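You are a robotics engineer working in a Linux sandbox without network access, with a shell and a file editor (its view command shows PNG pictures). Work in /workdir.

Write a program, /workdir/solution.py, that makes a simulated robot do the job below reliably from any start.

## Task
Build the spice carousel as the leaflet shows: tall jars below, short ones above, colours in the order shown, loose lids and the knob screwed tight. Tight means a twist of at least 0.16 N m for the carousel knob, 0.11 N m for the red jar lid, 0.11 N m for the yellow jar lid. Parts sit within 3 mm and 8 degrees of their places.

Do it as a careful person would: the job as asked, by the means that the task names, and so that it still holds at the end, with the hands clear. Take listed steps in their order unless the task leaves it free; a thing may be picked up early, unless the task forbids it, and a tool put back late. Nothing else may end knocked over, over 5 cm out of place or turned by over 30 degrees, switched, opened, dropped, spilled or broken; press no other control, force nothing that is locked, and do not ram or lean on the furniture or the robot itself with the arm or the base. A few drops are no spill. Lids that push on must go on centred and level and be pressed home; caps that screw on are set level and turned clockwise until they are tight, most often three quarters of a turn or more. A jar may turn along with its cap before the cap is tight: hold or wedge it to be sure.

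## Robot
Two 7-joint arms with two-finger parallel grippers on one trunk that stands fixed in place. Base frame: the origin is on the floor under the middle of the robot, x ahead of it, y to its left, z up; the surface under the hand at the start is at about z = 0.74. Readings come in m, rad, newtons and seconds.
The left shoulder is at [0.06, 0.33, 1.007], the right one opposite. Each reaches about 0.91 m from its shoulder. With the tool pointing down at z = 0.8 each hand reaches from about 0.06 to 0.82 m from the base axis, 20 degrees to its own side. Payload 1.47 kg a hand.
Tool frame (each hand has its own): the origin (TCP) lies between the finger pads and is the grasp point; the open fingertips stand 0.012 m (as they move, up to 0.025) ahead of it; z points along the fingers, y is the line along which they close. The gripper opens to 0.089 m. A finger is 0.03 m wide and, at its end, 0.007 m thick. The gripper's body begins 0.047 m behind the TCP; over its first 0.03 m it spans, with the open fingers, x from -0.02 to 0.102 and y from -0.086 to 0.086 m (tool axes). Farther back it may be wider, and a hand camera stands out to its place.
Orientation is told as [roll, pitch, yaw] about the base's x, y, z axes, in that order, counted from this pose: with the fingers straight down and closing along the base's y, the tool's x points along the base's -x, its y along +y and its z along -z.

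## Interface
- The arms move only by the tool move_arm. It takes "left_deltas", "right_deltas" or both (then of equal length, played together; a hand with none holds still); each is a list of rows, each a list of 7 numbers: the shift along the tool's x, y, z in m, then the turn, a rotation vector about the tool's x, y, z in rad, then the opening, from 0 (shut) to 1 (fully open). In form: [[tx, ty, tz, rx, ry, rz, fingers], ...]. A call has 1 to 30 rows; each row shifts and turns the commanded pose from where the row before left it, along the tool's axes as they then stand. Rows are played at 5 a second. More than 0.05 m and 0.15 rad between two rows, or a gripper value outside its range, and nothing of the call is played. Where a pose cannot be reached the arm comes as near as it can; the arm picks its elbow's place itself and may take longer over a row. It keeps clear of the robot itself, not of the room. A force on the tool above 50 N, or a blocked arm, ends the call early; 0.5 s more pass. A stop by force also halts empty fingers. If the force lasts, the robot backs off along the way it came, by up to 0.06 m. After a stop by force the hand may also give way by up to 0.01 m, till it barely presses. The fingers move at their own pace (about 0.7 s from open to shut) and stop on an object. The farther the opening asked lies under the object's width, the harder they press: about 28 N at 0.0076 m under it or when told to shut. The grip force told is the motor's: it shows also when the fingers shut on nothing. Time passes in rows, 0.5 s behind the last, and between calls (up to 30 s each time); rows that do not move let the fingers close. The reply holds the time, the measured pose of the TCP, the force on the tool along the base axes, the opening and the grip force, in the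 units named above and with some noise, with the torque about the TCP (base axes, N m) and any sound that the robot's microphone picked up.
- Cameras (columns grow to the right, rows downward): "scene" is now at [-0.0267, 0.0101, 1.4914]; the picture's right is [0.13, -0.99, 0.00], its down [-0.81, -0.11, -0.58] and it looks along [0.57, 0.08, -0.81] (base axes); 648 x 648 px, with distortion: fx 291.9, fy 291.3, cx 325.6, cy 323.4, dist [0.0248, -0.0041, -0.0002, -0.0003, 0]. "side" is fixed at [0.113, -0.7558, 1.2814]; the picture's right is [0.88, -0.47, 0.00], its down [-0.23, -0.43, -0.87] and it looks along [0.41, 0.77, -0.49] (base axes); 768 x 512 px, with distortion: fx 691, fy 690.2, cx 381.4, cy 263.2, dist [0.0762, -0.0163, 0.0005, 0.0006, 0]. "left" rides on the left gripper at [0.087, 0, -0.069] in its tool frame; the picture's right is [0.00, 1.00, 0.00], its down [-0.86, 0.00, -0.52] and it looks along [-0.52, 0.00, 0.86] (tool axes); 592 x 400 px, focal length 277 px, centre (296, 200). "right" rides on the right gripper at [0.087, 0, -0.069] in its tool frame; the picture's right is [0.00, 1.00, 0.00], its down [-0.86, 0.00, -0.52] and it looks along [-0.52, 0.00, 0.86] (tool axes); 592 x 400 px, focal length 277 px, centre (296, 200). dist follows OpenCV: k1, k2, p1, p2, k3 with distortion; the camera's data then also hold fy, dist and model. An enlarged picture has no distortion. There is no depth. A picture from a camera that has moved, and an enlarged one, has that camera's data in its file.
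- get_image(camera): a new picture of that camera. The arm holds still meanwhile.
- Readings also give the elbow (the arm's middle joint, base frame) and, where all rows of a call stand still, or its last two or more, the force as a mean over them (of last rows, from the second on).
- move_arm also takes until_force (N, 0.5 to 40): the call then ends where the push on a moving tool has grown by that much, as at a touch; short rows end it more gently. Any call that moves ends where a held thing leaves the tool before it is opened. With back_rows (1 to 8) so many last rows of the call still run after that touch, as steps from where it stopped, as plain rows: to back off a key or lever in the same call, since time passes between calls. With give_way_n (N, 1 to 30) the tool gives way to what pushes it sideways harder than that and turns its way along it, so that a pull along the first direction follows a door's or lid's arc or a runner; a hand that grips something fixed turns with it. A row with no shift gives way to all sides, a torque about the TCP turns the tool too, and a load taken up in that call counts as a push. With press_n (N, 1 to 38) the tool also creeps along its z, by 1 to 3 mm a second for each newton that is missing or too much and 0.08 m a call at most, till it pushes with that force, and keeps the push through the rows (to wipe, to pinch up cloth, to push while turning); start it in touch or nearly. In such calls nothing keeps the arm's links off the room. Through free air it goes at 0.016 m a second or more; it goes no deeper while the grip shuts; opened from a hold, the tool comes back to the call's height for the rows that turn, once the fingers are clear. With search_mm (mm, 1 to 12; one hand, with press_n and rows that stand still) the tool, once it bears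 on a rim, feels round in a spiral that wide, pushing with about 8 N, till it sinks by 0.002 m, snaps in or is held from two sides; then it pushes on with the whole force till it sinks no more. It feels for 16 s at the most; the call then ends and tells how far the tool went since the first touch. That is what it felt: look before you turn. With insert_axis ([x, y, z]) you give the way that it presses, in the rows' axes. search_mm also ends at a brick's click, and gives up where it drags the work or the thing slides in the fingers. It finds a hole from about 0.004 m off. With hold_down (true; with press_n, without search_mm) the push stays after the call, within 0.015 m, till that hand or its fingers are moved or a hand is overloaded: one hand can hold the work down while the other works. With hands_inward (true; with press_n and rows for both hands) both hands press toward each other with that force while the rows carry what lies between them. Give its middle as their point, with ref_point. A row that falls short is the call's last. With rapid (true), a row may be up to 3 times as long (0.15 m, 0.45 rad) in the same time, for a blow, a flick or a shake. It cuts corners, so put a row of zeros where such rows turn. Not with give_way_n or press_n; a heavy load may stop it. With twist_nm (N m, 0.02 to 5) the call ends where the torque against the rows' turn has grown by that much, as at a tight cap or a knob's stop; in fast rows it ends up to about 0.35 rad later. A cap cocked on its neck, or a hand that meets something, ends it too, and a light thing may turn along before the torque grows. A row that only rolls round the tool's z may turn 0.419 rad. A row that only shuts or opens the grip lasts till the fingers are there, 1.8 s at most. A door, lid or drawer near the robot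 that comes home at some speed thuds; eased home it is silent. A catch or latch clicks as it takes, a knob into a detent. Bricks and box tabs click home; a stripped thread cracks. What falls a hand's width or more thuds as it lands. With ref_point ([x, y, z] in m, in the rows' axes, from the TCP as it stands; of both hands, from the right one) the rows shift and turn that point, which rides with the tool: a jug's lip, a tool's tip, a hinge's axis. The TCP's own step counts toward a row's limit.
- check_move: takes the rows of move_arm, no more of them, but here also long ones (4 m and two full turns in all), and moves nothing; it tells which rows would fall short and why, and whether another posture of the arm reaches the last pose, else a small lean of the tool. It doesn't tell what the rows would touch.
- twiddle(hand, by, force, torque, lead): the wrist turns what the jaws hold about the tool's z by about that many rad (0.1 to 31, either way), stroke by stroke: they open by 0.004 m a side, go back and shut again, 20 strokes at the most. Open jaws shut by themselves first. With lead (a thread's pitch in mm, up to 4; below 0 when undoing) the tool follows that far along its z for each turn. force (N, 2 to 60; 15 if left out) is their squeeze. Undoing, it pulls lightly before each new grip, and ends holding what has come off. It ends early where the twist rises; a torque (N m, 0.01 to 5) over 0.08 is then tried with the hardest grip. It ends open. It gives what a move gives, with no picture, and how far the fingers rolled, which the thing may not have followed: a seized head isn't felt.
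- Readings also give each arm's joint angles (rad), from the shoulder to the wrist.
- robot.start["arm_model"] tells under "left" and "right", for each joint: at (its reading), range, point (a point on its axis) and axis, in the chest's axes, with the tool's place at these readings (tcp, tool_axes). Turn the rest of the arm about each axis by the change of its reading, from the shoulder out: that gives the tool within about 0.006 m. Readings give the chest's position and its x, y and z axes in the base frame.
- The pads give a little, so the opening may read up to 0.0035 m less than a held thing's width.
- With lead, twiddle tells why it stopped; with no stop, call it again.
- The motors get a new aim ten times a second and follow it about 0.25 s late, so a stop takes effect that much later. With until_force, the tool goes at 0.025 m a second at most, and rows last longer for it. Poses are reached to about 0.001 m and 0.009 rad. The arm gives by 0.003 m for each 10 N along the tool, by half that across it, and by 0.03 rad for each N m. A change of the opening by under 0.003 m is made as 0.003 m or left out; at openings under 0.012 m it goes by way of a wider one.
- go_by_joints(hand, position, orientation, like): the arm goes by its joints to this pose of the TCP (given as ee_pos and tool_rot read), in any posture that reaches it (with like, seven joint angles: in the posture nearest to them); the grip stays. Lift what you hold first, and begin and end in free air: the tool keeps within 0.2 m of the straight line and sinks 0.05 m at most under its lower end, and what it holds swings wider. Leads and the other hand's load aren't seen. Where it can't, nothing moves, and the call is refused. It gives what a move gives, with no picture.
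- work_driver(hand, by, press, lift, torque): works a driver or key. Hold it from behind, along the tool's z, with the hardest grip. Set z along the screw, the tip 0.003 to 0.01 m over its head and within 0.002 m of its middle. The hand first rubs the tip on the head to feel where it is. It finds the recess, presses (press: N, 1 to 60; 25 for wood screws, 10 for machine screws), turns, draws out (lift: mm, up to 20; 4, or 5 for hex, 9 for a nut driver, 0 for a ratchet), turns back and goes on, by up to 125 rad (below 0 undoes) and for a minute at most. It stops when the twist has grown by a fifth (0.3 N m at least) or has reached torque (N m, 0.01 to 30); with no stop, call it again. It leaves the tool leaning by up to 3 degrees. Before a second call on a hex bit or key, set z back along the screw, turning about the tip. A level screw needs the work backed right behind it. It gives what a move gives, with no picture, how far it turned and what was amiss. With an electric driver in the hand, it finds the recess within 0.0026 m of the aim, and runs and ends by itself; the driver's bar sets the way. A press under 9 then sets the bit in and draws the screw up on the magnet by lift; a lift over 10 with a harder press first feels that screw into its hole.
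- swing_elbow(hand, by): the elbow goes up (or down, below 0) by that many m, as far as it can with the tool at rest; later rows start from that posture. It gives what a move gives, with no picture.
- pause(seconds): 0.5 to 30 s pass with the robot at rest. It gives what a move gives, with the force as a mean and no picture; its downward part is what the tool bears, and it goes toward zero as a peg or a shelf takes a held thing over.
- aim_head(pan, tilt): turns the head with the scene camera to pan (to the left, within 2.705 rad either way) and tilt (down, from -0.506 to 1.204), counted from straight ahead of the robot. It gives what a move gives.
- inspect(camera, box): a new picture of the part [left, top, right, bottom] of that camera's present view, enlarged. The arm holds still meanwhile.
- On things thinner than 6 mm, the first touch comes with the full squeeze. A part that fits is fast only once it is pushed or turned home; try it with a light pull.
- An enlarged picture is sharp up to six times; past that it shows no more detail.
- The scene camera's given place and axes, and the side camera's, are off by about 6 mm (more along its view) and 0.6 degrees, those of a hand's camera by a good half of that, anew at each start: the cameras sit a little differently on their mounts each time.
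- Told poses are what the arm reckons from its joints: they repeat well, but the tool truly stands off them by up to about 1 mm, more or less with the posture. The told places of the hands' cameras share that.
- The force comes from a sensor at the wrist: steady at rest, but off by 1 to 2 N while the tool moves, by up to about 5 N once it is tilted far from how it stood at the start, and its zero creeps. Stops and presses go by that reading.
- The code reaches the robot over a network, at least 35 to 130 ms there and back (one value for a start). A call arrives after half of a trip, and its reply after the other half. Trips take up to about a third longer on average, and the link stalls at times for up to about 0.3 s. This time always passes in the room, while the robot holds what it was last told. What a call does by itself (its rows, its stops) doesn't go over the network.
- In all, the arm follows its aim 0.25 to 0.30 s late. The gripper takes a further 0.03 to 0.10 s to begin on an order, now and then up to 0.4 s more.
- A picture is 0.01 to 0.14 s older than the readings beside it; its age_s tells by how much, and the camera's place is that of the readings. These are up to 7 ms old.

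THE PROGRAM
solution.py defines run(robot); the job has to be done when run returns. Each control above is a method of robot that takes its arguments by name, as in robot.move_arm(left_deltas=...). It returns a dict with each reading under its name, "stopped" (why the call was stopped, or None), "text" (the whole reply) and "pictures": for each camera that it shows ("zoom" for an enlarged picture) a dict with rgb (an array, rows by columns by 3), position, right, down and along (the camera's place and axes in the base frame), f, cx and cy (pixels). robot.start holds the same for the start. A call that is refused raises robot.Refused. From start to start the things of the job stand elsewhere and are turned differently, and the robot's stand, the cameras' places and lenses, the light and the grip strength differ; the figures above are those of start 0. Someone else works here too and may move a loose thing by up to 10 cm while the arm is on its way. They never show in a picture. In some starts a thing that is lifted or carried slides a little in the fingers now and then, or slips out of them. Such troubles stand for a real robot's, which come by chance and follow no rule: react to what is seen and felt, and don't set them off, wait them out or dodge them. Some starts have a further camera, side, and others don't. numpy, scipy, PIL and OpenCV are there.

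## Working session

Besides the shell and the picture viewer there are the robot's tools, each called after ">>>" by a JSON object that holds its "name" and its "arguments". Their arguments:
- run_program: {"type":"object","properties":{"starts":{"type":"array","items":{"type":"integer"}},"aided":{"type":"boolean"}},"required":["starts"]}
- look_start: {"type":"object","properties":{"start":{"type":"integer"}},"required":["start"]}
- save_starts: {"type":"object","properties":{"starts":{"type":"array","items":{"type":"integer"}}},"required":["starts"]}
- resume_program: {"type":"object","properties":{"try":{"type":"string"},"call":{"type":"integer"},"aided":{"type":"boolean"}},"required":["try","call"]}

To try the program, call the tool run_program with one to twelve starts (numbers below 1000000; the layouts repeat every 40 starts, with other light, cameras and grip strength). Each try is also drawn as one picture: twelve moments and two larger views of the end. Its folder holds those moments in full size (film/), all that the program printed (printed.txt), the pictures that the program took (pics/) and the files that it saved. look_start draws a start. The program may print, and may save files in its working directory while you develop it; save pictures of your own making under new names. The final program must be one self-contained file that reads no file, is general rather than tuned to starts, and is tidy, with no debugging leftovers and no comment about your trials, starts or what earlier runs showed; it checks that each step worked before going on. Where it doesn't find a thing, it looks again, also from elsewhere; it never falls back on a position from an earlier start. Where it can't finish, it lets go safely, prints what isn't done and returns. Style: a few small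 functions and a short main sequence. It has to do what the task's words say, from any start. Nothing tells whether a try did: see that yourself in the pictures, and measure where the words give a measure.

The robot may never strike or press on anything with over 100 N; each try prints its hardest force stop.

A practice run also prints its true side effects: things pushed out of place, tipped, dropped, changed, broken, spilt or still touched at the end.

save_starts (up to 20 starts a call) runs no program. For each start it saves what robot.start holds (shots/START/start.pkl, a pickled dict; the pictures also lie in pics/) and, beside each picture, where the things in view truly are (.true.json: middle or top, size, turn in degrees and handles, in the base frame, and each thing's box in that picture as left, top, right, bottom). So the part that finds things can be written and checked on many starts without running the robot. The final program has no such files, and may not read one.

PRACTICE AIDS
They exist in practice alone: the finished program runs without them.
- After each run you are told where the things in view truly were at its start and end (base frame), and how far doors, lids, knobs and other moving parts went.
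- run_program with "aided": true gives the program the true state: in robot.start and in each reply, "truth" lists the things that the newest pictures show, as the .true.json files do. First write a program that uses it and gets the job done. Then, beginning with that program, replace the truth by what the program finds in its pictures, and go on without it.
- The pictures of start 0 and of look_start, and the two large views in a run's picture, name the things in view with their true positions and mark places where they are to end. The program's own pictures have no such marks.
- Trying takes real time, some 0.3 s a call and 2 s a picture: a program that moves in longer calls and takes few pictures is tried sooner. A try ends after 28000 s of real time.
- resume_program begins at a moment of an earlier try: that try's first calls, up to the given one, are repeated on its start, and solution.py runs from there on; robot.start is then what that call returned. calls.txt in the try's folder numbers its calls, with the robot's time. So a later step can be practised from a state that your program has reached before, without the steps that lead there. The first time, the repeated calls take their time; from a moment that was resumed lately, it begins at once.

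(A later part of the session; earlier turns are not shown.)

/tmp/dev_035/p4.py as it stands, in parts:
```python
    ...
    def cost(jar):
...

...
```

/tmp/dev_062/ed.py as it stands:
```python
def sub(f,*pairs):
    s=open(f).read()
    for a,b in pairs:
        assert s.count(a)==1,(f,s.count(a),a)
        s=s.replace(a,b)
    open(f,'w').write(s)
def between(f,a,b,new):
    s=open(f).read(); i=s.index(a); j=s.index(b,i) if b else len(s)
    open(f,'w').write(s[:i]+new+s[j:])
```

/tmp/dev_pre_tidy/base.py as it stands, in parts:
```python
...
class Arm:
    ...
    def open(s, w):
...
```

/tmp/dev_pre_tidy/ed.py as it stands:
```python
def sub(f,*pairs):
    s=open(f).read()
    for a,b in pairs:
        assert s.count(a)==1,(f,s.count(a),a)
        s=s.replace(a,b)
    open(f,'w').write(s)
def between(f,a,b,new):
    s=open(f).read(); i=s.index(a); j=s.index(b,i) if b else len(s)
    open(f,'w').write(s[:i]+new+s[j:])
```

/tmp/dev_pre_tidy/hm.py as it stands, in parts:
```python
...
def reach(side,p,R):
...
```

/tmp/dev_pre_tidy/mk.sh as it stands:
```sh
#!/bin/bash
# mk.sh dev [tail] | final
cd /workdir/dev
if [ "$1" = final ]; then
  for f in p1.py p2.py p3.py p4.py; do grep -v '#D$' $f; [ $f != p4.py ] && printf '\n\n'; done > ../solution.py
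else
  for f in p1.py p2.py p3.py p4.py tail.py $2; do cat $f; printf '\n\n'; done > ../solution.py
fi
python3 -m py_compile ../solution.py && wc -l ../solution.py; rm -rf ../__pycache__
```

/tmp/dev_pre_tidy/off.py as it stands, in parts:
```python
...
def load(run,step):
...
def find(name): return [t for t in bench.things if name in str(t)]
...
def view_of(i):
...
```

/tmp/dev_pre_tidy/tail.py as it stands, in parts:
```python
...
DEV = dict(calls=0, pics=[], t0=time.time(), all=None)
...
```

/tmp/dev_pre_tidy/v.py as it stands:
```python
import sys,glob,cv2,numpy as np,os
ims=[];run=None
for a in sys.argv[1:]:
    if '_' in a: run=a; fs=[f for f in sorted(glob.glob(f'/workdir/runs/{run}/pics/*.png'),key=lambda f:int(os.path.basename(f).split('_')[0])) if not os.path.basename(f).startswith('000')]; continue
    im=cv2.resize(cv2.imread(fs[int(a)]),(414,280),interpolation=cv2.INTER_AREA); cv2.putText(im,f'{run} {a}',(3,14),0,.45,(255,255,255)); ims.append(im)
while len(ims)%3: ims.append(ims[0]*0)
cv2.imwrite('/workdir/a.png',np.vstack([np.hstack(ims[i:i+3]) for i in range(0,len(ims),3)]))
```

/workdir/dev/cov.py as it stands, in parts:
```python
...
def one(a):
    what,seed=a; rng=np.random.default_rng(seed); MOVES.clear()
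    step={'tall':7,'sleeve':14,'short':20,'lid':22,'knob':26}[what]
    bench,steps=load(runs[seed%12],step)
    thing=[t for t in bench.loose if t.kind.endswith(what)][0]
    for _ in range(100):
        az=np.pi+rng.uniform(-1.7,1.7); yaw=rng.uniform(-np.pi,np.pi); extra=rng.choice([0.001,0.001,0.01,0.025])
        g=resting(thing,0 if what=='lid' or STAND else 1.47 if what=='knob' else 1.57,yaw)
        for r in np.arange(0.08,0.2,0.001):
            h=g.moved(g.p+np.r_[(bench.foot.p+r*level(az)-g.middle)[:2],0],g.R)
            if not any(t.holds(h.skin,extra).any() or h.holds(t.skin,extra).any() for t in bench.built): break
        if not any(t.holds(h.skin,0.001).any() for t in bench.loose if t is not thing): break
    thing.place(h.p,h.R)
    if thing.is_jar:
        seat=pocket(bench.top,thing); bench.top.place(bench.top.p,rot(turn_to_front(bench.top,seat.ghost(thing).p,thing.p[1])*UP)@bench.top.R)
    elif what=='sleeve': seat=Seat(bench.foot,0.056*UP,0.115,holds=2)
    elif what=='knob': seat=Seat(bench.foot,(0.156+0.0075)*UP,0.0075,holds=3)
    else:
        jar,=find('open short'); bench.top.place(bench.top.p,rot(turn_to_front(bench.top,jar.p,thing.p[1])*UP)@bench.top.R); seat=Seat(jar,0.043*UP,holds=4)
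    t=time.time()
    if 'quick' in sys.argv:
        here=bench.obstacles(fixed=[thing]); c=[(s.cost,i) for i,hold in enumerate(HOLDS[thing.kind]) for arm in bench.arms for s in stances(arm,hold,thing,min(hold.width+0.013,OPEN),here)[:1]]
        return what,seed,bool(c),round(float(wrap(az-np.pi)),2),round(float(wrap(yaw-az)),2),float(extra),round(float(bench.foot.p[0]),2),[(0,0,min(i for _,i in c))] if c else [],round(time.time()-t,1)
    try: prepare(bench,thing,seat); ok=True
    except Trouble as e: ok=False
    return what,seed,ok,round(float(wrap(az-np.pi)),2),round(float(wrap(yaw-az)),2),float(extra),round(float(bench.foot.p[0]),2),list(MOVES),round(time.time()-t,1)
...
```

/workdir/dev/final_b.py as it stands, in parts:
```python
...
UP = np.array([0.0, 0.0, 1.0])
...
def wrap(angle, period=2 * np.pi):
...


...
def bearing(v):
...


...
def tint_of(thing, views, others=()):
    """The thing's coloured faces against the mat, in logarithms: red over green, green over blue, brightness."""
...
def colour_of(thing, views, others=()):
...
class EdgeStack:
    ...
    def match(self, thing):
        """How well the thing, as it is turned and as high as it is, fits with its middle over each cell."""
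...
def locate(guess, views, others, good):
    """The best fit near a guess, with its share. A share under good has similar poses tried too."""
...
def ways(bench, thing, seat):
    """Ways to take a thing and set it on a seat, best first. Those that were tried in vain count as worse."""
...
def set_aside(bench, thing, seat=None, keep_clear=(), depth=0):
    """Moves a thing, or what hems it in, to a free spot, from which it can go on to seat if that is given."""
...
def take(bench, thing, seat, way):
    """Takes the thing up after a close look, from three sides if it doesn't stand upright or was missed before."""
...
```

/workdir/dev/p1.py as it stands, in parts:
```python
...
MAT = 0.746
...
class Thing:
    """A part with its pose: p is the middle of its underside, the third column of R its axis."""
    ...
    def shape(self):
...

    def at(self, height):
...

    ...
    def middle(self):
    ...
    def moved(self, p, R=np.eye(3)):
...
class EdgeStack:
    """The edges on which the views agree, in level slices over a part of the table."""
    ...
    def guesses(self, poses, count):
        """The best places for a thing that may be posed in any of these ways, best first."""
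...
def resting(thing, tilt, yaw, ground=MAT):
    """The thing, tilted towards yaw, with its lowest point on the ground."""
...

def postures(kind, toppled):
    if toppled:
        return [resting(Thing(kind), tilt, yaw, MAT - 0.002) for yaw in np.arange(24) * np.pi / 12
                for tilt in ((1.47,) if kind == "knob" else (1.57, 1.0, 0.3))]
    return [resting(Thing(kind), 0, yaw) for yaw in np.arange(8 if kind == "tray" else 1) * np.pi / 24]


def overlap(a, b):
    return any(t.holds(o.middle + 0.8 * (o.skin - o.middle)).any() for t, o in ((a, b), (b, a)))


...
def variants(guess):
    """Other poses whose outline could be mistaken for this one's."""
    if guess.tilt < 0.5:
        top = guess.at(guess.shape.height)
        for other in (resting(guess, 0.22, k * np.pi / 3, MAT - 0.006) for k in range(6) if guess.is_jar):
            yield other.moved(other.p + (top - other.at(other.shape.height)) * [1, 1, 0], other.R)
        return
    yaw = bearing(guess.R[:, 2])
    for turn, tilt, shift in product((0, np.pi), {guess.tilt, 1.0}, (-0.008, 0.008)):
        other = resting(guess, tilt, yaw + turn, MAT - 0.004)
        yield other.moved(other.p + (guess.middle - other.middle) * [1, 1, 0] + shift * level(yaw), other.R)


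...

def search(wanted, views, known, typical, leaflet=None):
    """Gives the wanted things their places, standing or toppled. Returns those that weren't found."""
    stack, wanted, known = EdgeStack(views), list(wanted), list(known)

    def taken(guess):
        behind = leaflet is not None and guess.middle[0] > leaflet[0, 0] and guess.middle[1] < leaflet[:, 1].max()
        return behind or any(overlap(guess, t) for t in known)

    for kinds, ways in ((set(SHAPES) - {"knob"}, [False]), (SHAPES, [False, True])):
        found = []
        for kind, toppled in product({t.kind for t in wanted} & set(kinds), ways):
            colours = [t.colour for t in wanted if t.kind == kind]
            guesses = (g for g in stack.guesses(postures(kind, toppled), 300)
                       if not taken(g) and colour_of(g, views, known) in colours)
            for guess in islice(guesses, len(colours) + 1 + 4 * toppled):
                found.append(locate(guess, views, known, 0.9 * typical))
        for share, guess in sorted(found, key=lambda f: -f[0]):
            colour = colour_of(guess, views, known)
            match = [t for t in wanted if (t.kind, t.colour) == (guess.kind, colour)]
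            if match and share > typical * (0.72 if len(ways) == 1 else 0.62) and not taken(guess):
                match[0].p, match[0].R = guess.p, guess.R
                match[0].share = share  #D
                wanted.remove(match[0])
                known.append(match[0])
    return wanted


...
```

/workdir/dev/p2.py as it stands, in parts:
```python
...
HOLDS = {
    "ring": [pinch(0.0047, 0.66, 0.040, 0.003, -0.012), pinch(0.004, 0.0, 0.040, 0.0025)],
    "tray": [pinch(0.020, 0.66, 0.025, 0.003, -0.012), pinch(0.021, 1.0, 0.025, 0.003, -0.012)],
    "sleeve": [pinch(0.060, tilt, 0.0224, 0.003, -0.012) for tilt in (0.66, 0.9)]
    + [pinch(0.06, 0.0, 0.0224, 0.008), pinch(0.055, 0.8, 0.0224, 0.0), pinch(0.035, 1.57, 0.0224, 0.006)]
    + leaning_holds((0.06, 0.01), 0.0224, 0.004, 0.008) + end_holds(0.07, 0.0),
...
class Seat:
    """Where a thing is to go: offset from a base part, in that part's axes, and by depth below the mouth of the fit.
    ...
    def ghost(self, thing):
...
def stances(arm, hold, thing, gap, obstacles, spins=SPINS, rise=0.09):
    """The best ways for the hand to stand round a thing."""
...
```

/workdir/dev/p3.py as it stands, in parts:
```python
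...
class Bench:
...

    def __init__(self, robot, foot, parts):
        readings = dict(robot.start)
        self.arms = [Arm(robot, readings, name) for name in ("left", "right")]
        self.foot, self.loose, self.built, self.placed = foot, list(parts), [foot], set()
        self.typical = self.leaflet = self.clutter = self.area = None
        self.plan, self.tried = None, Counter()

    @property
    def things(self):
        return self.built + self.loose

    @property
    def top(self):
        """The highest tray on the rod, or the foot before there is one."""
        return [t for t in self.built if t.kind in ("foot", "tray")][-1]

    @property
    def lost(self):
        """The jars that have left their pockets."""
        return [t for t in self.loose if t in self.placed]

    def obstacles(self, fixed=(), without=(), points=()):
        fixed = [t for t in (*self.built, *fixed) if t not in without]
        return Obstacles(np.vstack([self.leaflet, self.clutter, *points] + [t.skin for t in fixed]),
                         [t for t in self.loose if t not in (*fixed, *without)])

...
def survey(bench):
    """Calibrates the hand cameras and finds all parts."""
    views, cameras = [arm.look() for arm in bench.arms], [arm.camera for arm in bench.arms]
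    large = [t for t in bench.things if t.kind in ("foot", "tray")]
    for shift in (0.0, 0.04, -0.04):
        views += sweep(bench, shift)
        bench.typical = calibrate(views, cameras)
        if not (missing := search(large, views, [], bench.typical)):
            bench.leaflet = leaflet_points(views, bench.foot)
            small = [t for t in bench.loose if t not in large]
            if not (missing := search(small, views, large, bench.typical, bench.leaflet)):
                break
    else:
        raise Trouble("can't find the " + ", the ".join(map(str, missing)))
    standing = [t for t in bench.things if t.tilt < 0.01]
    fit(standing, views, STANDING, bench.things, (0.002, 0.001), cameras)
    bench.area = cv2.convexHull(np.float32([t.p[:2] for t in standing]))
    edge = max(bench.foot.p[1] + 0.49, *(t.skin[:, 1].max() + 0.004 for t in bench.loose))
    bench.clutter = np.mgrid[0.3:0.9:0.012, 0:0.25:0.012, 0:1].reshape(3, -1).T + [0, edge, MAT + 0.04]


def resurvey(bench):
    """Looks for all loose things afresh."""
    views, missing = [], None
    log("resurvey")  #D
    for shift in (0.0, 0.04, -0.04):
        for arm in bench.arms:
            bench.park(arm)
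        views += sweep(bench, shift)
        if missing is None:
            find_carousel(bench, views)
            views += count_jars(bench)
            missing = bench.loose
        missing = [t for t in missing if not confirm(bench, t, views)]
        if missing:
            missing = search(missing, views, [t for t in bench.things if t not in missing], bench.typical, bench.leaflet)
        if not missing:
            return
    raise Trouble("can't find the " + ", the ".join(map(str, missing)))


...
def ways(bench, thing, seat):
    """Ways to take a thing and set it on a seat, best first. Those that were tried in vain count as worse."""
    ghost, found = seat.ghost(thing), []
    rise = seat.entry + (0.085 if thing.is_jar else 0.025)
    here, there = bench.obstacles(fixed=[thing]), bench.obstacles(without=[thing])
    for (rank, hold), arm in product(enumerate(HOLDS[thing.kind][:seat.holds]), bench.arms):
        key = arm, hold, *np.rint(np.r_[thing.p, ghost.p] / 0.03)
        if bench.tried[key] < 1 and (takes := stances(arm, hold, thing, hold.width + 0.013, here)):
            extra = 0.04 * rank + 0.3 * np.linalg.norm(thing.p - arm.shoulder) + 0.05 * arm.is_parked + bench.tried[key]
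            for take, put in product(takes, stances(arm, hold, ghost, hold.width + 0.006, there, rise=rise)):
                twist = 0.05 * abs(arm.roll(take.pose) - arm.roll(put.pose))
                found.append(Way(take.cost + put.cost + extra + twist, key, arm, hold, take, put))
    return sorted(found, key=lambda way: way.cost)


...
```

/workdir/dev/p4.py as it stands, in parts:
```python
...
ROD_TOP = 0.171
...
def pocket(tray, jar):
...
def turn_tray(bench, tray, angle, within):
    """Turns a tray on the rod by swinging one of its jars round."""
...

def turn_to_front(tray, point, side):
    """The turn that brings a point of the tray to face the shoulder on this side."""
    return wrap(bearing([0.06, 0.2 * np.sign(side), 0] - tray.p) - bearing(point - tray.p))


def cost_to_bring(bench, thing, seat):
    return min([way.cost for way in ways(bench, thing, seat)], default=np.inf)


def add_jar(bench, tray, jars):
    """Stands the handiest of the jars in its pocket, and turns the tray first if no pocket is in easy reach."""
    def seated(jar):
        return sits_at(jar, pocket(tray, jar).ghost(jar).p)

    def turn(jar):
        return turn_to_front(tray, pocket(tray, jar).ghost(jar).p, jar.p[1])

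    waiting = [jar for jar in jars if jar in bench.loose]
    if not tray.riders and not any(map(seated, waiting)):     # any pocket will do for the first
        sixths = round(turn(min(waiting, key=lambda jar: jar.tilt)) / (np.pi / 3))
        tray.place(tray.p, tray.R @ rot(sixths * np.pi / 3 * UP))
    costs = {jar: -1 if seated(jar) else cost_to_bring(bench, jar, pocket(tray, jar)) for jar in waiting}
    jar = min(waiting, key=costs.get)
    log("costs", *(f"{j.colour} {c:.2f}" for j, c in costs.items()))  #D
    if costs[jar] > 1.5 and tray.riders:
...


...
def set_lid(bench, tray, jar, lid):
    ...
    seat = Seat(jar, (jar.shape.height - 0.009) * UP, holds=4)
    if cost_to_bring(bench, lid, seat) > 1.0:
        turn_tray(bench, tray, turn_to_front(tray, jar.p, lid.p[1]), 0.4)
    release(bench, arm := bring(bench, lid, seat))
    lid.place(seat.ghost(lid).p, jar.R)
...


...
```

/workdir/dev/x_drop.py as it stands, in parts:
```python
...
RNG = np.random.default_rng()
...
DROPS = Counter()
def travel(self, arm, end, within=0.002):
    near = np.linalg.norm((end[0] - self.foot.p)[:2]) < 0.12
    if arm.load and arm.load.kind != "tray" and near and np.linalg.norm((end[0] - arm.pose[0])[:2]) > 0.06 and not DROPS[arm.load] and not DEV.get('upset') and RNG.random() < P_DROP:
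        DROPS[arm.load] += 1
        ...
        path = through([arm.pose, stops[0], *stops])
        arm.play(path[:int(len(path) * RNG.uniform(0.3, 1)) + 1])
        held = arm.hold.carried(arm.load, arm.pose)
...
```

View /workdir/a.png

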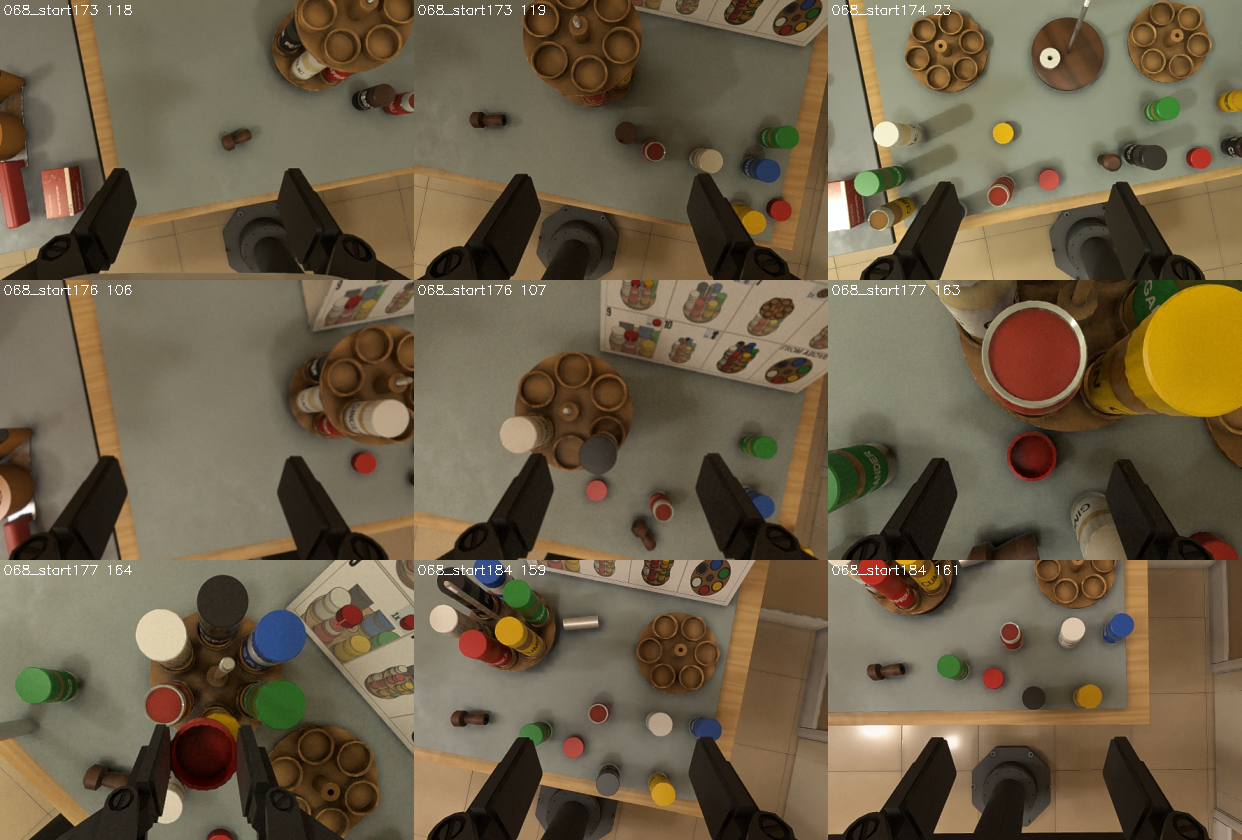

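```bash
cd /workdir/dev; cp p1.py /tmp/p1_b.py; cp p2.py /tmp/p2_b.py; cp p3.py /tmp/p3_b.py; cp p4.py /tmp/p4_b.py; mkdir -p keep_b; cp p?.py keep_b/; sed -n '/^def colour_of/,/^class EdgeStack/p' p1.py; sed -n '/^FREE\|^STANDING\|^TABLE\|^CELL/p' p1.py; for s in 176 179 182 181; do echo $s; grep -B6 -A4 "DROP" ../runs/068_start$s/log.txt | tail -11 | grep "refit\|DROP\|==" | cut -c1-130; done; grep -n "^==\|refit wood tray" ../runs/064_start147/log.txt | tail -4 | cut -c1-140
```

```text
def colour_of(thing, views, others=()):
    x, y, brightness = tint_of(thing, views, others)
    if x == y == brightness == 0:
        return None
    if thing.kind == "knob" and np.hypot(x, y) < 0.6 and brightness < -0.3:
        return "wood"
    if np.hypot(x, y) < 0.23:
        return "white" if brightness > -0.15 else "black"
    return min(HUES, key=lambda name: abs(wrap(HUES[name] - np.arctan2(y, x))))


class EdgeStack:
CELL = 0.0025
TABLE = (0.30, 1.00, -0.62, 0.74)
STANDING = np.array([0.02, 0.02, 1e-5, 1e-5, 1e-5, 1e-5])          # how freely a fit may shift and turn a part
FREE = np.array([0.01, 0.01, 0.01, 0.2, 0.2, 1e-5])
176
[655/100]    refit wood tray 1.15 [ 0.3 -0.1] -0.5 [ 0.6358 -0.0507  0.872 ] [-0.029  0.032] -3.004
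[655/100]    refit white short jar 1.07 [0.4 0.7] 0.5 [ 0.6006 -0.0041  0.8745] [-0.047  0.03 ] -3.003
== 17 short jars call 655 clock 1004.4 real 817
[670/101] DROP black short jar r 0.066 h 0.209
[701/113]    refit wood tray 0.93 [-0.6  0.2] 0.6 [ 0.6353 -0.0505  0.872 ] [-0.045 -0.003] -2.99
[710/115]    refit wood tray 0.91 [-0.1  0.7] 0.6 [ 0.6352 -0.0498  0.872 ] [-0.042 -0.01 ] -2.992
179
[432/90] DROP yellow open tall jar r 0.05 h 0.21
[463/102]    refit wood tray 0.9 [ 1. -1.] 0.4 [0.7454 0.0103 0.772 ] [-0.015  0.047] -1.292
182
[268/51]    refit wood tray 1.0 [ 0.1 -0.3] 0.3 [ 0.6428 -0.0207  0.772 ] [-0.004  0.006] -2.788
[268/51]    refit black tall jar 1.12 [-1.1 -2.1] -0.2 [0.6515 0.0344 0.7767] [0.021 0.028] -2.789
== 8 tall jars call 268 clock 424.1 real 426
[283/52] DROP green tall jar r 0.035 h 0.21
[314/64]    refit wood tray 0.86 [0.7 0.3] 0.2 [ 0.6436 -0.0204  0.772 ] [-0.032  0.02 ] -2.794
181
== 13 tall jars call 670 clock 989.8 real 846
[680/118]    refit wood tray 0.83 [ 0.4 -0. ] -0.4 [0.64   0.0069 0.772 ] [0.009 0.008] -2.866
== 14 sleeve call 680 clock 1001.5 real 852
[685/119]    refit wood tray 0.82 [-0.2 -0.2] -1.0 [0.6399 0.0067 0.772 ] [0.006 0.009] -2.865
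[700/120] DROP white sleeve r 0.044 h 0.156
[731/132]    refit wood tray 0.81 [ 0.5 -0.2] -0.0 [0.6404 0.0065 0.772 ] [0.006 0.002] -2.864
[742/134]    refit wood tray 0.8 [-0.1  0.8] 0.6 [0.6403 0.0073 0.772 ] [0.005 0.002] -2.865
187:[829/135]    refit wood tray 0.73 [ 0.8 -0.3] 0.4 [ 0.7846 -0.0183  0.872 ] [-0.01   0.019] -0.719
188:[840/137]    refit wood tray 0.79 [-0.7  0.5] -0.7 [ 0.7839 -0.0178  0.872 ] [0.009 0.005] -0.725
194:[926/173]    refit wood tray 0.72 [ 0.3 -0.1] 0.8 [ 0.7843 -0.0179  0.872 ] [0.007 0.002] -0.724
195:[937/175]    refit wood tray 0.79 [-0.4  0.1] -0.6 [ 0.7839 -0.0178  0.872 ] [0.01  0.003] -0.725
```

```bash
cd /workdir/dev; cat > e32.py <<'E'
from ed import *
between('p1.py','def postures(','def overlap(','''def postures(kind, toppled, ground=MAT):
    """The ways in which a thing may stand, or else may have fallen."""
    thing = Thing(kind)
    if not toppled:
        return [resting(thing, 0, yaw, ground) for yaw in np.arange(8 if kind == "tray" else 1) * np.pi / 24]
    tilts = (1.47,) if kind == "knob" else (1.57, 1.0, 0.3) + (1.9,) * (ground > MAT)
    fallen = [resting(thing, tilt, yaw, ground - 0.002) for yaw in np.arange(24) * np.pi / 12 for tilt in tilts]
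    return fallen + [resting(thing, np.pi, 0, ground)] * thing.is_jar


''')
sub('p1.py',('''        top = guess.at(guess.shape.height)
        for other in (resting(guess, 0.22, k * np.pi / 3, MAT - 0.006) for k in range(6) if guess.is_jar):
            yield other.moved(other.p + (top - other.at(other.shape.height)) * [1, 1, 0], other.R)
        return
''','''        top = guess.at(guess.shape.height)
        leaning = [resting(guess, 0.22, k * np.pi / 3, MAT - 0.006) for k in range(6)]
        for other in [*leaning, resting(guess, np.pi, 0)] * guess.is_jar:
            yield other.moved(other.p + (top - other.at(other.shape.height)) * [1, 1, 0], other.R)
        return
'''),
('''def search(wanted, views, known, typical, leaflet=None):
    """Gives the wanted things their places, standing or toppled. Returns those that weren't found."""
''','''def search(wanted, views, known, typical, ruled_out=lambda guess: False, ground=MAT):
    """Gives the wanted things their places on the ground, standing or toppled. Returns those that weren't found."""
'''),
('''        behind = leaflet is not None and guess.middle[0] > leaflet[0, 0] and guess.middle[1] < leaflet[:, 1].max()
        return behind or any(overlap(guess, t) for t in known)
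''','''        return ruled_out(guess) or any(overlap(guess, t) for t in known if ground == MAT or t.kind != "tray")
'''),
('stack.guesses(postures(kind, toppled), 300)','stack.guesses(postures(kind, toppled, ground), 300)'))
sub('p3.py',('''    def obstacles(self,''','''    @property
    def grounds(self):
        """The heights at which a fallen thing may rest: on the mat, on the foot or the top tray, on its jars."""
        return [MAT, self.top.p[2] + 0.014] + [jar.at(jar.shape.height)[2] for jar in self.top.riders[:1]]

    def rules_out(self, guess):
        """Whether nothing can be there: behind the leaflet, or in the air beside the carousel."""
        behind = guess.middle[0] > self.leaflet[0, 0] and guess.middle[1] < self.leaflet[:, 1].max()
        return behind or not guess.is_down and np.linalg.norm((guess.middle - self.foot.p)[:2]) > 0.09

    def obstacles(self,'''),
('search(small, views, large, bench.typical, bench.leaflet)','search(small, views, large, bench.typical, bench.rules_out)'),
('''        if missing:
            missing = search(missing, views, [t for t in bench.things if t not in missing], bench.typical, bench.leaflet)
        if not missing:
            return
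''','''        for ground in bench.grounds:
            known = [t for t in bench.things if t not in missing]
            if not (missing := search(missing, views, known, bench.typical, bench.rules_out, ground)):
                return
'''))
E
python3 e32.py; cat > d3.py <<'E'
import time
exec(open('off.py').read())
def log(*a): pass
CASES={'173':('068_start173',16,'black short',114,125,None),'174':('068_start174',0,'ring',19,30,None),'176':('068_start176',17,'black short',102,115,None),
'179':('068_start179',6,'yellow open',91,104,-1.292),'182':('068_start182',8,'green tall',53,66,None),'181':('068_start181',14,'sleeve',121,134,None),'147':('064_start147',21,'black short',162,175,-0.724)}
for c in sys.argv[1:]:
    run,step,name,a,b,yaw=CASES[c]
    while not os.path.exists(f'/workdir/runs/{run}/state{step}.pkl'): step-=1
    bench,steps=load(run,99); thing,=find(name)
    views=[view_of(i) for i in range(a,b+1)]
    if thing in bench.built: bench.built.remove(thing); bench.top.riders.remove(thing); bench.loose.append(thing)
    missing=[thing]
    for ground in bench.grounds:
        t=time.time(); known=[t for t in bench.things if t not in missing]
        missing=search(missing,views,known,bench.typical,bench.rules_out,ground)
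        print(c,round(ground,3),'missing' if missing else ('found',thing.middle,round(thing.tilt,2),round(thing.share/bench.typical,2)),round(time.time()-t,1))
        if not missing:
            s=[(round(min([x.cost for x in stances(arm,h,thing,h.width+0.013,bench.obstacles(fixed=[thing]))],default=99),2),i,arm.name) for i,h in enumerate(HOLDS[thing.kind]) for arm in bench.arms]
            print('   ',sorted(s)[:3]); break
E
(python3 d3.py 173 174 176 147 > /tmp/o1.txt 2>&1 &  python3 d3.py 179 182 181 > /tmp/o2.txt 2>&1; wait); cat /tmp/o1.txt /tmp/o2.txt
```

```text
173 0.746 ('found', array([ 0.652 , -0.1329,  0.7736]), np.float64(3.13), np.float64(0.95)) 14.6
    [(np.float64(0.02), 14, 'left'), (np.float64(0.05), 14, 'right'), (np.float64(0.13), 12, 'right')]
174 0.746 missing 5.9
Traceback (most recent call last):
  File "/workdir/dev/d3.py", line 15, in <module>
    missing=search(missing,views,known,bench.typical,bench.rules_out,ground)
  File "sol", line 442, in search
  File "sol", line 386, in postures
TypeError: can't multiply sequence by non-int of type 'numpy.bool'
179 0.746 missing 9.7
Traceback (most recent call last):
  File "/workdir/dev/d3.py", line 15, in <module>
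    missing=search(missing,views,known,bench.typical,bench.rules_out,ground)
  File "sol", line 442, in search
  File "sol", line 386, in postures
TypeError: can't multiply sequence by non-int of type 'numpy.bool'
```

```bash
cd /workdir/dev; sed -i 's/(1.57, 1.0, 0.3) + (1.9,) \* (ground > MAT)/(1.57, 1.0, 0.3) + (1.9,) * int(ground > MAT)/' p1.py; (python3 d3.py 174 176 147 > /tmp/o1.txt 2>&1 &  python3 d3.py 179 182 181 > /tmp/o2.txt 2>&1; wait); cat /tmp/o1.txt /tmp/o2.txt | sed 's/np.float64//g'
```

```text
174 0.746 missing 6.6
174 0.76 missing 7.7
176 0.746 missing 18.9
176 0.886 ('found', array([ 0.5948, -0.1017,  0.9116]), (0.06), (0.9)) 0.7
    [((0.01), 0, 'right'), ((0.01), 1, 'right'), ((0.01), 2, 'right')]
147 0.746 missing 15.8
147 0.886 ('found', array([0.7445, 0.007 , 0.9086]), (1.9), (0.71)) 6.3
    [((0.94), 5, 'left'), ((1.2), 6, 'left'), ((1.21), 13, 'left')]
179 0.746 missing 9.5
179 0.786 missing 8.1
179 0.859 ('found', array([0.7152, 0.0625, 0.9001]), (0.05), (1.02)) 0.9
    [((0.04), 0, 'left'), ((0.04), 1, 'left'), ((0.04), 3, 'left')]
182 0.746 missing 8.5
182 0.786 missing 7.1
182 0.859 missing 7.3
181 0.746 missing 8.5
181 0.786 missing 5.3
181 0.861 missing 5.0
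```

```bash
cd /workdir/dev; python3 - <<'E'
from ed import *
sub('p1.py',('''    stack, wanted, known = EdgeStack(views), list(wanted), list(known)
''','''    stack, wanted, known = EdgeStack(views), list(wanted), list(known)
    under = ("foot", "tray") if ground > MAT else ()
'''),('''for t in known if ground == MAT or t.kind != "tray")''','''for t in known if t.kind not in under)'''))
E
(python3 d3.py 174 > /tmp/o1.txt 2>&1 &  python3 d3.py 182 > /tmp/o2.txt 2>&1; wait); cat /tmp/o1.txt /tmp/o2.txt | sed 's/np.float64//g'; python3 v.py 068_start182 58 65 66 068_start181 133 134 068_start179 104
```

```text
174 0.746 missing 6.4
174 0.76 ('found', array([0.7948, 0.1388, 0.7674]), (0.02), (1.11)) 0.4
    [((0.63), 0, 'left'), (99, 0, 'right'), (99, 1, 'left')]
182 0.746 missing 8.4
182 0.786 missing 6.2
182 0.859 missing 7.0
```

View /workdir/a.png

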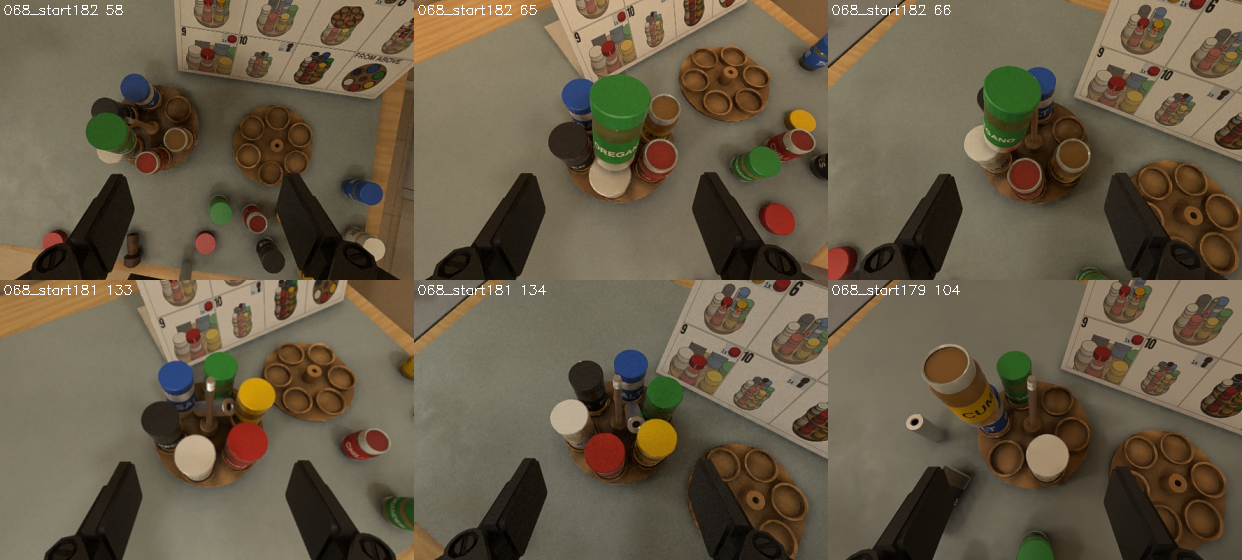

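```bash
cd /workdir/dev; cat > cr.py <<'E'
import glob,re,pickle,sys,numpy as np
T=[];turns=[]
for r in sorted(glob.glob(f'/workdir/runs/{sys.argv[1]}_start*')):
    L=open(r+'/log.txt').read().split('\n'); foot=np.array(pickle.load(open(r+'/state2.pkl','rb'))['things'][0][2]); take=None; turns.append(sum('] turn ' in l for l in L))
    for l in L:
        if m:=re.match(r'\[(\d+)/\d+\] take (.*?) \[(.*?)\] (left|right)',l): take=m
        elif take and (m:=re.match(r'.*refit (.*? jar) .*\] \S+ \[(.*?)\]',l)) and (m.group(1)==take.group(2) or 'lid' in take.group(2)):
            a,b=(np.array(x.split(),float)-foot for x in (take.group(3),m.group(2)))
            T.append((('lid' in take.group(2)),abs(np.angle((a[0]+1j*a[1])/(b[0]+1j*b[1]))),np.angle(-(a[0]+1j*a[1])))); take=None
T=np.array(T); print('turns',turns)
for k in (0,1): print(np.histogram(T[T[:,0]==k,1],[0,.5,1,1.3,1.6,2,4])[0])
print(np.histogram(abs(T[:,2]),[0,.5,1,1.3,1.6,2,4])[0])
E
python3 cr.py 065
```

```text
turns [7, 8, 7, 7, 8, 11, 7, 10, 9, 9, 10, 8]
[33 36  6  8 21 40]
[7 7 4 3 8 7]
[26 82 53 18  1  0]
```

```bash
cd /workdir/dev; cat > d4.py <<'E'
exec(open('d3.py').read().split('for c in sys')[0])
run,step,name,a,b,yaw=CASES['182']
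bench,steps=load(run,99); thing,=find(name); views=[view_of(i) for i in range(a,b+1)]
known=[t for t in bench.things if t is not thing]; g=thing.moved([0.619,-0.005,0.859])
print([(str(t),t.p) for t in bench.built if t.is_jar]); print(colour_of(g,views,known),tint_of(g,views,known)); s,f=locate(g,views,known,0.9*bench.typical); print(s/bench.typical,f.middle,f.tilt)
st=EdgeStack(views)
for k,x in enumerate(st.guesses(postures('tall',False,0.859),300)):
    if np.linalg.norm(x.p-g.p)<0.02: print(k,x.p,colour_of(x,views,known),bench.rules_out(x),[str(t) for t in known if overlap(x,t)])
E
python3 d4.py
```

```text
[('white tall jar', array([0.5983, 0.0163, 0.7746])), ('blue tall jar', array([ 0.6972, -0.0012,  0.7783])), ('yellow open tall jar', array([ 0.6325, -0.0781,  0.778 ])), ('red open tall jar', array([ 0.5881, -0.0407,  0.7757]))]
green [-0.7973  0.7343 -0.5131]
0.4713135018497299 [ 0.6199 -0.0056  0.8997] 0.06202376104319691
0 [ 0.625  -0.0125  0.859 ] green False ['wood foot']
```

```bash
cd /workdir/dev; cat > e33.py <<'E'
from ed import *
between('p4.py','def turn_to_front(','def cost_to_bring(','''def turn_to_face(tray, point, thing):
    """The turn that brings a point of the tray round towards a thing, as far as it stays in easy reach."""
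    front = bearing([0.06, 0.2 * np.sign(thing.p[1]), 0] - tray.p)
    return wrap(front + np.clip(wrap(bearing(thing.p - tray.p) - front), -0.4, 0.4) - bearing(point - tray.p))


''')
sub('p4.py',('''    """Stands the handiest of the jars in its pocket, and turns the tray first if no pocket is in easy reach."""
''','''    """Stands the handiest of the jars in its pocket. The tray is turned so that no jar is carried over another."""
'''),
('''        return turn_to_front(tray, pocket(tray, jar).ghost(jar).p, jar.p[1])

    waiting = [jar for jar in jars if jar in bench.loose]
''','''        return turn_to_face(tray, pocket(tray, jar).ghost(jar).p, jar)

    for stray in [t for t in bench.loose if t.is_jar and not t.is_down and not seated(t)]:
        set_aside(bench, stray)
    waiting = [jar for jar in jars if jar in bench.loose]
'''),
('''    costs = {jar: -1 if seated(jar) else cost_to_bring(bench, jar, pocket(tray, jar)) for jar in waiting}
''','''    costs = {jar: -1 if seated(jar) else cost_to_bring(bench, jar, pocket(tray, jar)) + 2 * (abs(turn(jar)) > 0.75)
             for jar in waiting}
'''),
('''    if cost_to_bring(bench, lid, seat) > 1.0:
        turn_tray(bench, tray, turn_to_front(tray, jar.p, lid.p[1]), 0.4)
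''','''    if not lid.is_down:
        set_aside(bench, lid)
    turn_tray(bench, tray, turn_to_face(tray, jar.p, lid), 0.6)
'''))
E
python3 e33.py; grep -n "turn_to_front" p?.py; sed -i 's/turn_to_front(bench.top,seat.ghost(thing).p,thing.p\[1\])/turn_to_face(bench.top,seat.ghost(thing).p,thing)/; s/turn_to_front(bench.top,jar.p,thing.p\[1\])/turn_to_face(bench.top,jar.p,thing)/' cov.py
cat > r1.py <<'E'
exec(open('off.py').read())
def log(*a): pass
bench,steps=load('068_start183',2)
tray=sorted([t for t in bench.loose if t.kind=='tray'],key=lambda t:-t.p[1])[0]
W=ways(bench,tray,Seat(bench.foot,0.026*UP,ROD_TOP-0.026,holds=2))
print([round(min([w.cost for w in W if w.hold is h],default=99),2) for h in HOLDS['tray']])
E
python3 r1.py; grep -A12 "== 2" ../runs/068_start183/log.txt | cut -c1-200; grep -h "lowered\|in hand" ../runs/068_start17[3567]/log.txt | head -0; for r in ../runs/068_*; do grep -A9 "take wood tray" $r/log.txt | grep "in hand\|lowered" | cut -c10-80 | tr '\n' '|' | cut -c1-250; echo; done
```

```text
[np.float64(0.89), np.float64(0.37)]
== 2 lower tray call 56 clock 102.6 real 178
[58/17]    swung left [-0.2  0.2  1.   2.2  1.4 -0.8 -1. ] [ 0.5 -0.   0.   2.5  0.  -0.3  0.4] [-0. -1.  0.]
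[59/17]    check: (row 8: the arm is stretched; short by 0.01 m and 0.0 rad; another posture of the arm reaches the last pose)
[59/17] Replan
Trouble: no way to move the wood tray
[63/17] resurvey
[87/29]    refit wood foot 0.81 [-0.1  0.5] 0.0 [0.8015 0.0579 0.746 ] [0. 0.] -0.0
[87/29]    confirm wood knob 0.88 [-5.8  0.2  0.2] 1.437 wood
Trouble: no way to move the wood tray
[95/29] resurvey
[119/41]    refit wood foot 0.86 [ 0.1 -0.7] -0.0 [0.8016 0.0572 0.746 ] [0. 0.] -0.0
Trouble: no way to move the wood tray
[127/41] resurvey
  in hand 0.65 [ 1.3 -0.5 -1.3] 0.0232|  lowered True [-0.6295  0.0762  0.1996] [-0.6  0.2  0. ]|   in hand 1.07 [ 0.2 -0.2  0.1] 0.0428|    in hand 1.06 [ 0.2  0.1 -0.6] 0.0232|    lowered False [-0.4074  0.2199  0.0997] [-1.5 -0.9  3.4]|


   in hand 0.8 [ 0.9 -0.3 -0.8] 0.0231|   lowered False [-0.4112  0.1006  0.1012] [-1.2  0.8  2.6]|    in hand 1.13 [ 0.2  0.2 -1.4] 0.0231|    lowered False [ 0.5858 -0.4924 -0.1964] [-2.1  1.1  0.1]|

  in hand 1.12 [ 0.3 -0.1 -1.3] 0.0249|  lowered False [-0.1139 -0.1856 -0.1001] [-0.5 -2.3  2.3]|   in hand 1.18 [ 0.3  0.1 -0.1] 0.0424|   lowered False [-0.4596 -0.6419 -0.9575] [-0.4 -0.1 -0.2]|   in hand 1.16 [-0.   0.2 -0.9] 0.0249|   lowered F

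  in hand 1.13 [ 0.1  0.  -1.3] 0.0248|  lowered False [ 0.9933 -0.3171 -0.1013] [ 0.2 -0.2  1.4]|

  in hand 1.12 [ 0.2 -0.5 -0.5] 0.0231|  lowered False [ 0.4839  0.2793 -0.0966] [-1.6 -0.8  1.3]|  in hand 0.97 [ 0.1 -0.3 -0.5] 0.0412|    in hand 1.06 [-0.1 -0.3 -0.3] 0.0248|    lowered False [ 0.7373  0.2316 -0.4998] [-1.1  0.7  4.5]|    in hand

   in hand 0.74 [ 1.1 -0.3 -2.6] 0.0231|   lowered True [ -0.7  -0.4 143.8] [ 0.1  0.2 -1.2]|

  in hand 1.08 [ 0.4 -0.4 -0.5] 0.0248|  lowered False [ 0.7943 -0.1967 -0.099 ] [-1.   0.6  2.3]|  in hand 1.15 [ 0.4 -0.1 -0.1] 0.042|   in hand 1.07 [ 0.5  0.2 -1. ] 0.0248|   lowered False [ 0.1147  0.086  -0.2997] [-1.3 -1.2  1.7]|   in hand 1.0

   in hand 0.77 [ 1.2  0.4 -0.2] 0.0232|   lowered True [-0.5  0.2 33.4] [-1.8 -0.4 -0.7]|   lowered False [-0.5992  0.3693 -0.1982] [-5.3  0.6  3.3]|   in hand 1.09 [ 0.1 -0.  -0.4] 0.042|

  in hand 0.77 [ 1.  -0.4 -0.6] 0.023|  lowered True [ -0.   -0.  142.1] [-0.9  0.3 -0.6]|


   in hand 1.11 [ 0.4 -0.5 -1.8] 0.0232|   lowered False [-0.571  0.313 -0.104] [0.7 4.3 3.5]|
```

```bash
cd /workdir/dev; cat > e34.py <<'E'
from ed import *
sub('p4.py',('''    if not lid.is_down:
        set_aside(bench, lid)
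    turn_tray(bench, tray, turn_to_face(tray, jar.p, lid), 0.6)
''','''    if lid.is_down:
        turn_tray(bench, tray, turn_to_face(tray, jar.p, lid), 0.4)
'''),
('''def cost_to_bring(bench, thing, seat):
    return min([way.cost for way in ways(bench, thing, seat)], default=np.inf)


''',''),
('''    for stray in [''','''    def cost(jar):
        return min([way.cost for way in ways(bench, jar, pocket(tray, jar)) if abs(turn(jar)) < 0.75], default=np.inf)

    for stray in ['''),
('''    costs = {jar: -1 if seated(jar) else cost_to_bring(bench, jar, pocket(tray, jar)) + 2 * (abs(turn(jar)) > 0.75)
             for jar in waiting}
''','''    costs = {jar: -1 if seated(jar) else cost(jar) for jar in waiting}
'''))
sub('p3.py',('''            extra = 0.04 * rank + 0.3 * np.linalg.norm(thing.p - arm.shoulder) + 0.05 * arm.is_parked + bench.tried[key]
''','''            extra = (1.0 if thing.kind == "tray" else 0.04) * rank + bench.tried[key]
            extra += 0.3 * np.linalg.norm(thing.p - arm.shoulder) + 0.05 * arm.is_parked
'''))
E
python3 e34.py; sed -n '/^def add_jar/,/^def put_back/p' p4.py
```

```text
def add_jar(bench, tray, jars):
    """Stands the handiest of the jars in its pocket. The tray is turned so that no jar is carried over another."""
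    def seated(jar):
        return sits_at(jar, pocket(tray, jar).ghost(jar).p)

    def turn(jar):
        return turn_to_face(tray, pocket(tray, jar).ghost(jar).p, jar)

    def cost(jar):
        return min([way.cost for way in ways(bench, jar, pocket(tray, jar)) if abs(turn(jar)) < 0.75], default=np.inf)

    for stray in [t for t in bench.loose if t.is_jar and not t.is_down and not seated(t)]:
        set_aside(bench, stray)
    waiting = [jar for jar in jars if jar in bench.loose]
    if not tray.riders and not any(map(seated, waiting)):     # any pocket will do for the first
        sixths = round(turn(min(waiting, key=lambda jar: jar.tilt)) / (np.pi / 3))
        tray.place(tray.p, tray.R @ rot(sixths * np.pi / 3 * UP))
    costs = {jar: -1 if seated(jar) else cost(jar) for jar in waiting}
    jar = min(waiting, key=costs.get)
    log("costs", *(f"{j.colour} {c:.2f}" for j, c in costs.items()))  #D
    if costs[jar] > 1.5 and tray.riders:
        jar = min(waiting, key=lambda jar: abs(turn(jar)))
        turn_tray(bench, tray, turn(jar), 0.4)
    install(bench, jar, pocket(tray, jar))
    tray.riders.append(jar)
    bench.placed.add(jar)


def put_back(bench):
```

```bash
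cd /workdir/dev; python3 - <<'E'
from ed import *
sub('p4.py',('''        return min([way.cost for way in ways(bench, jar, pocket(tray, jar)) if abs(turn(jar)) < 0.75], default=np.inf)
''','''        easiest = min([way.cost for way in ways(bench, jar, pocket(tray, jar))], default=np.inf)
        return -1 if seated(jar) else easiest + 2 * (abs(turn(jar)) > 0.75)
'''),('''{jar: -1 if seated(jar) else cost(jar) for jar in waiting}''','''{jar: cost(jar) for jar in waiting}'''))
sub('x_drop.py',('''[:2]) > 0.06 and not DROPS[arm.load] and not DEV.get('upset') and RNG.random() < P_DROP:''','''[:2]) > 0.03 and not DROPS[arm.load] and arm.load.is_jar and RNG.random() < P_DROP:'''),('RNG.uniform(0.3, 1)','RNG.uniform(0.4, 0.95)'))
E
(echo "FORCE_TRAY = False; P_DROP = 0.15"; cat x_drop.py) > x_now.py; ./mk.sh dev x_now.py
```

```text
1897 ../solution.py
```

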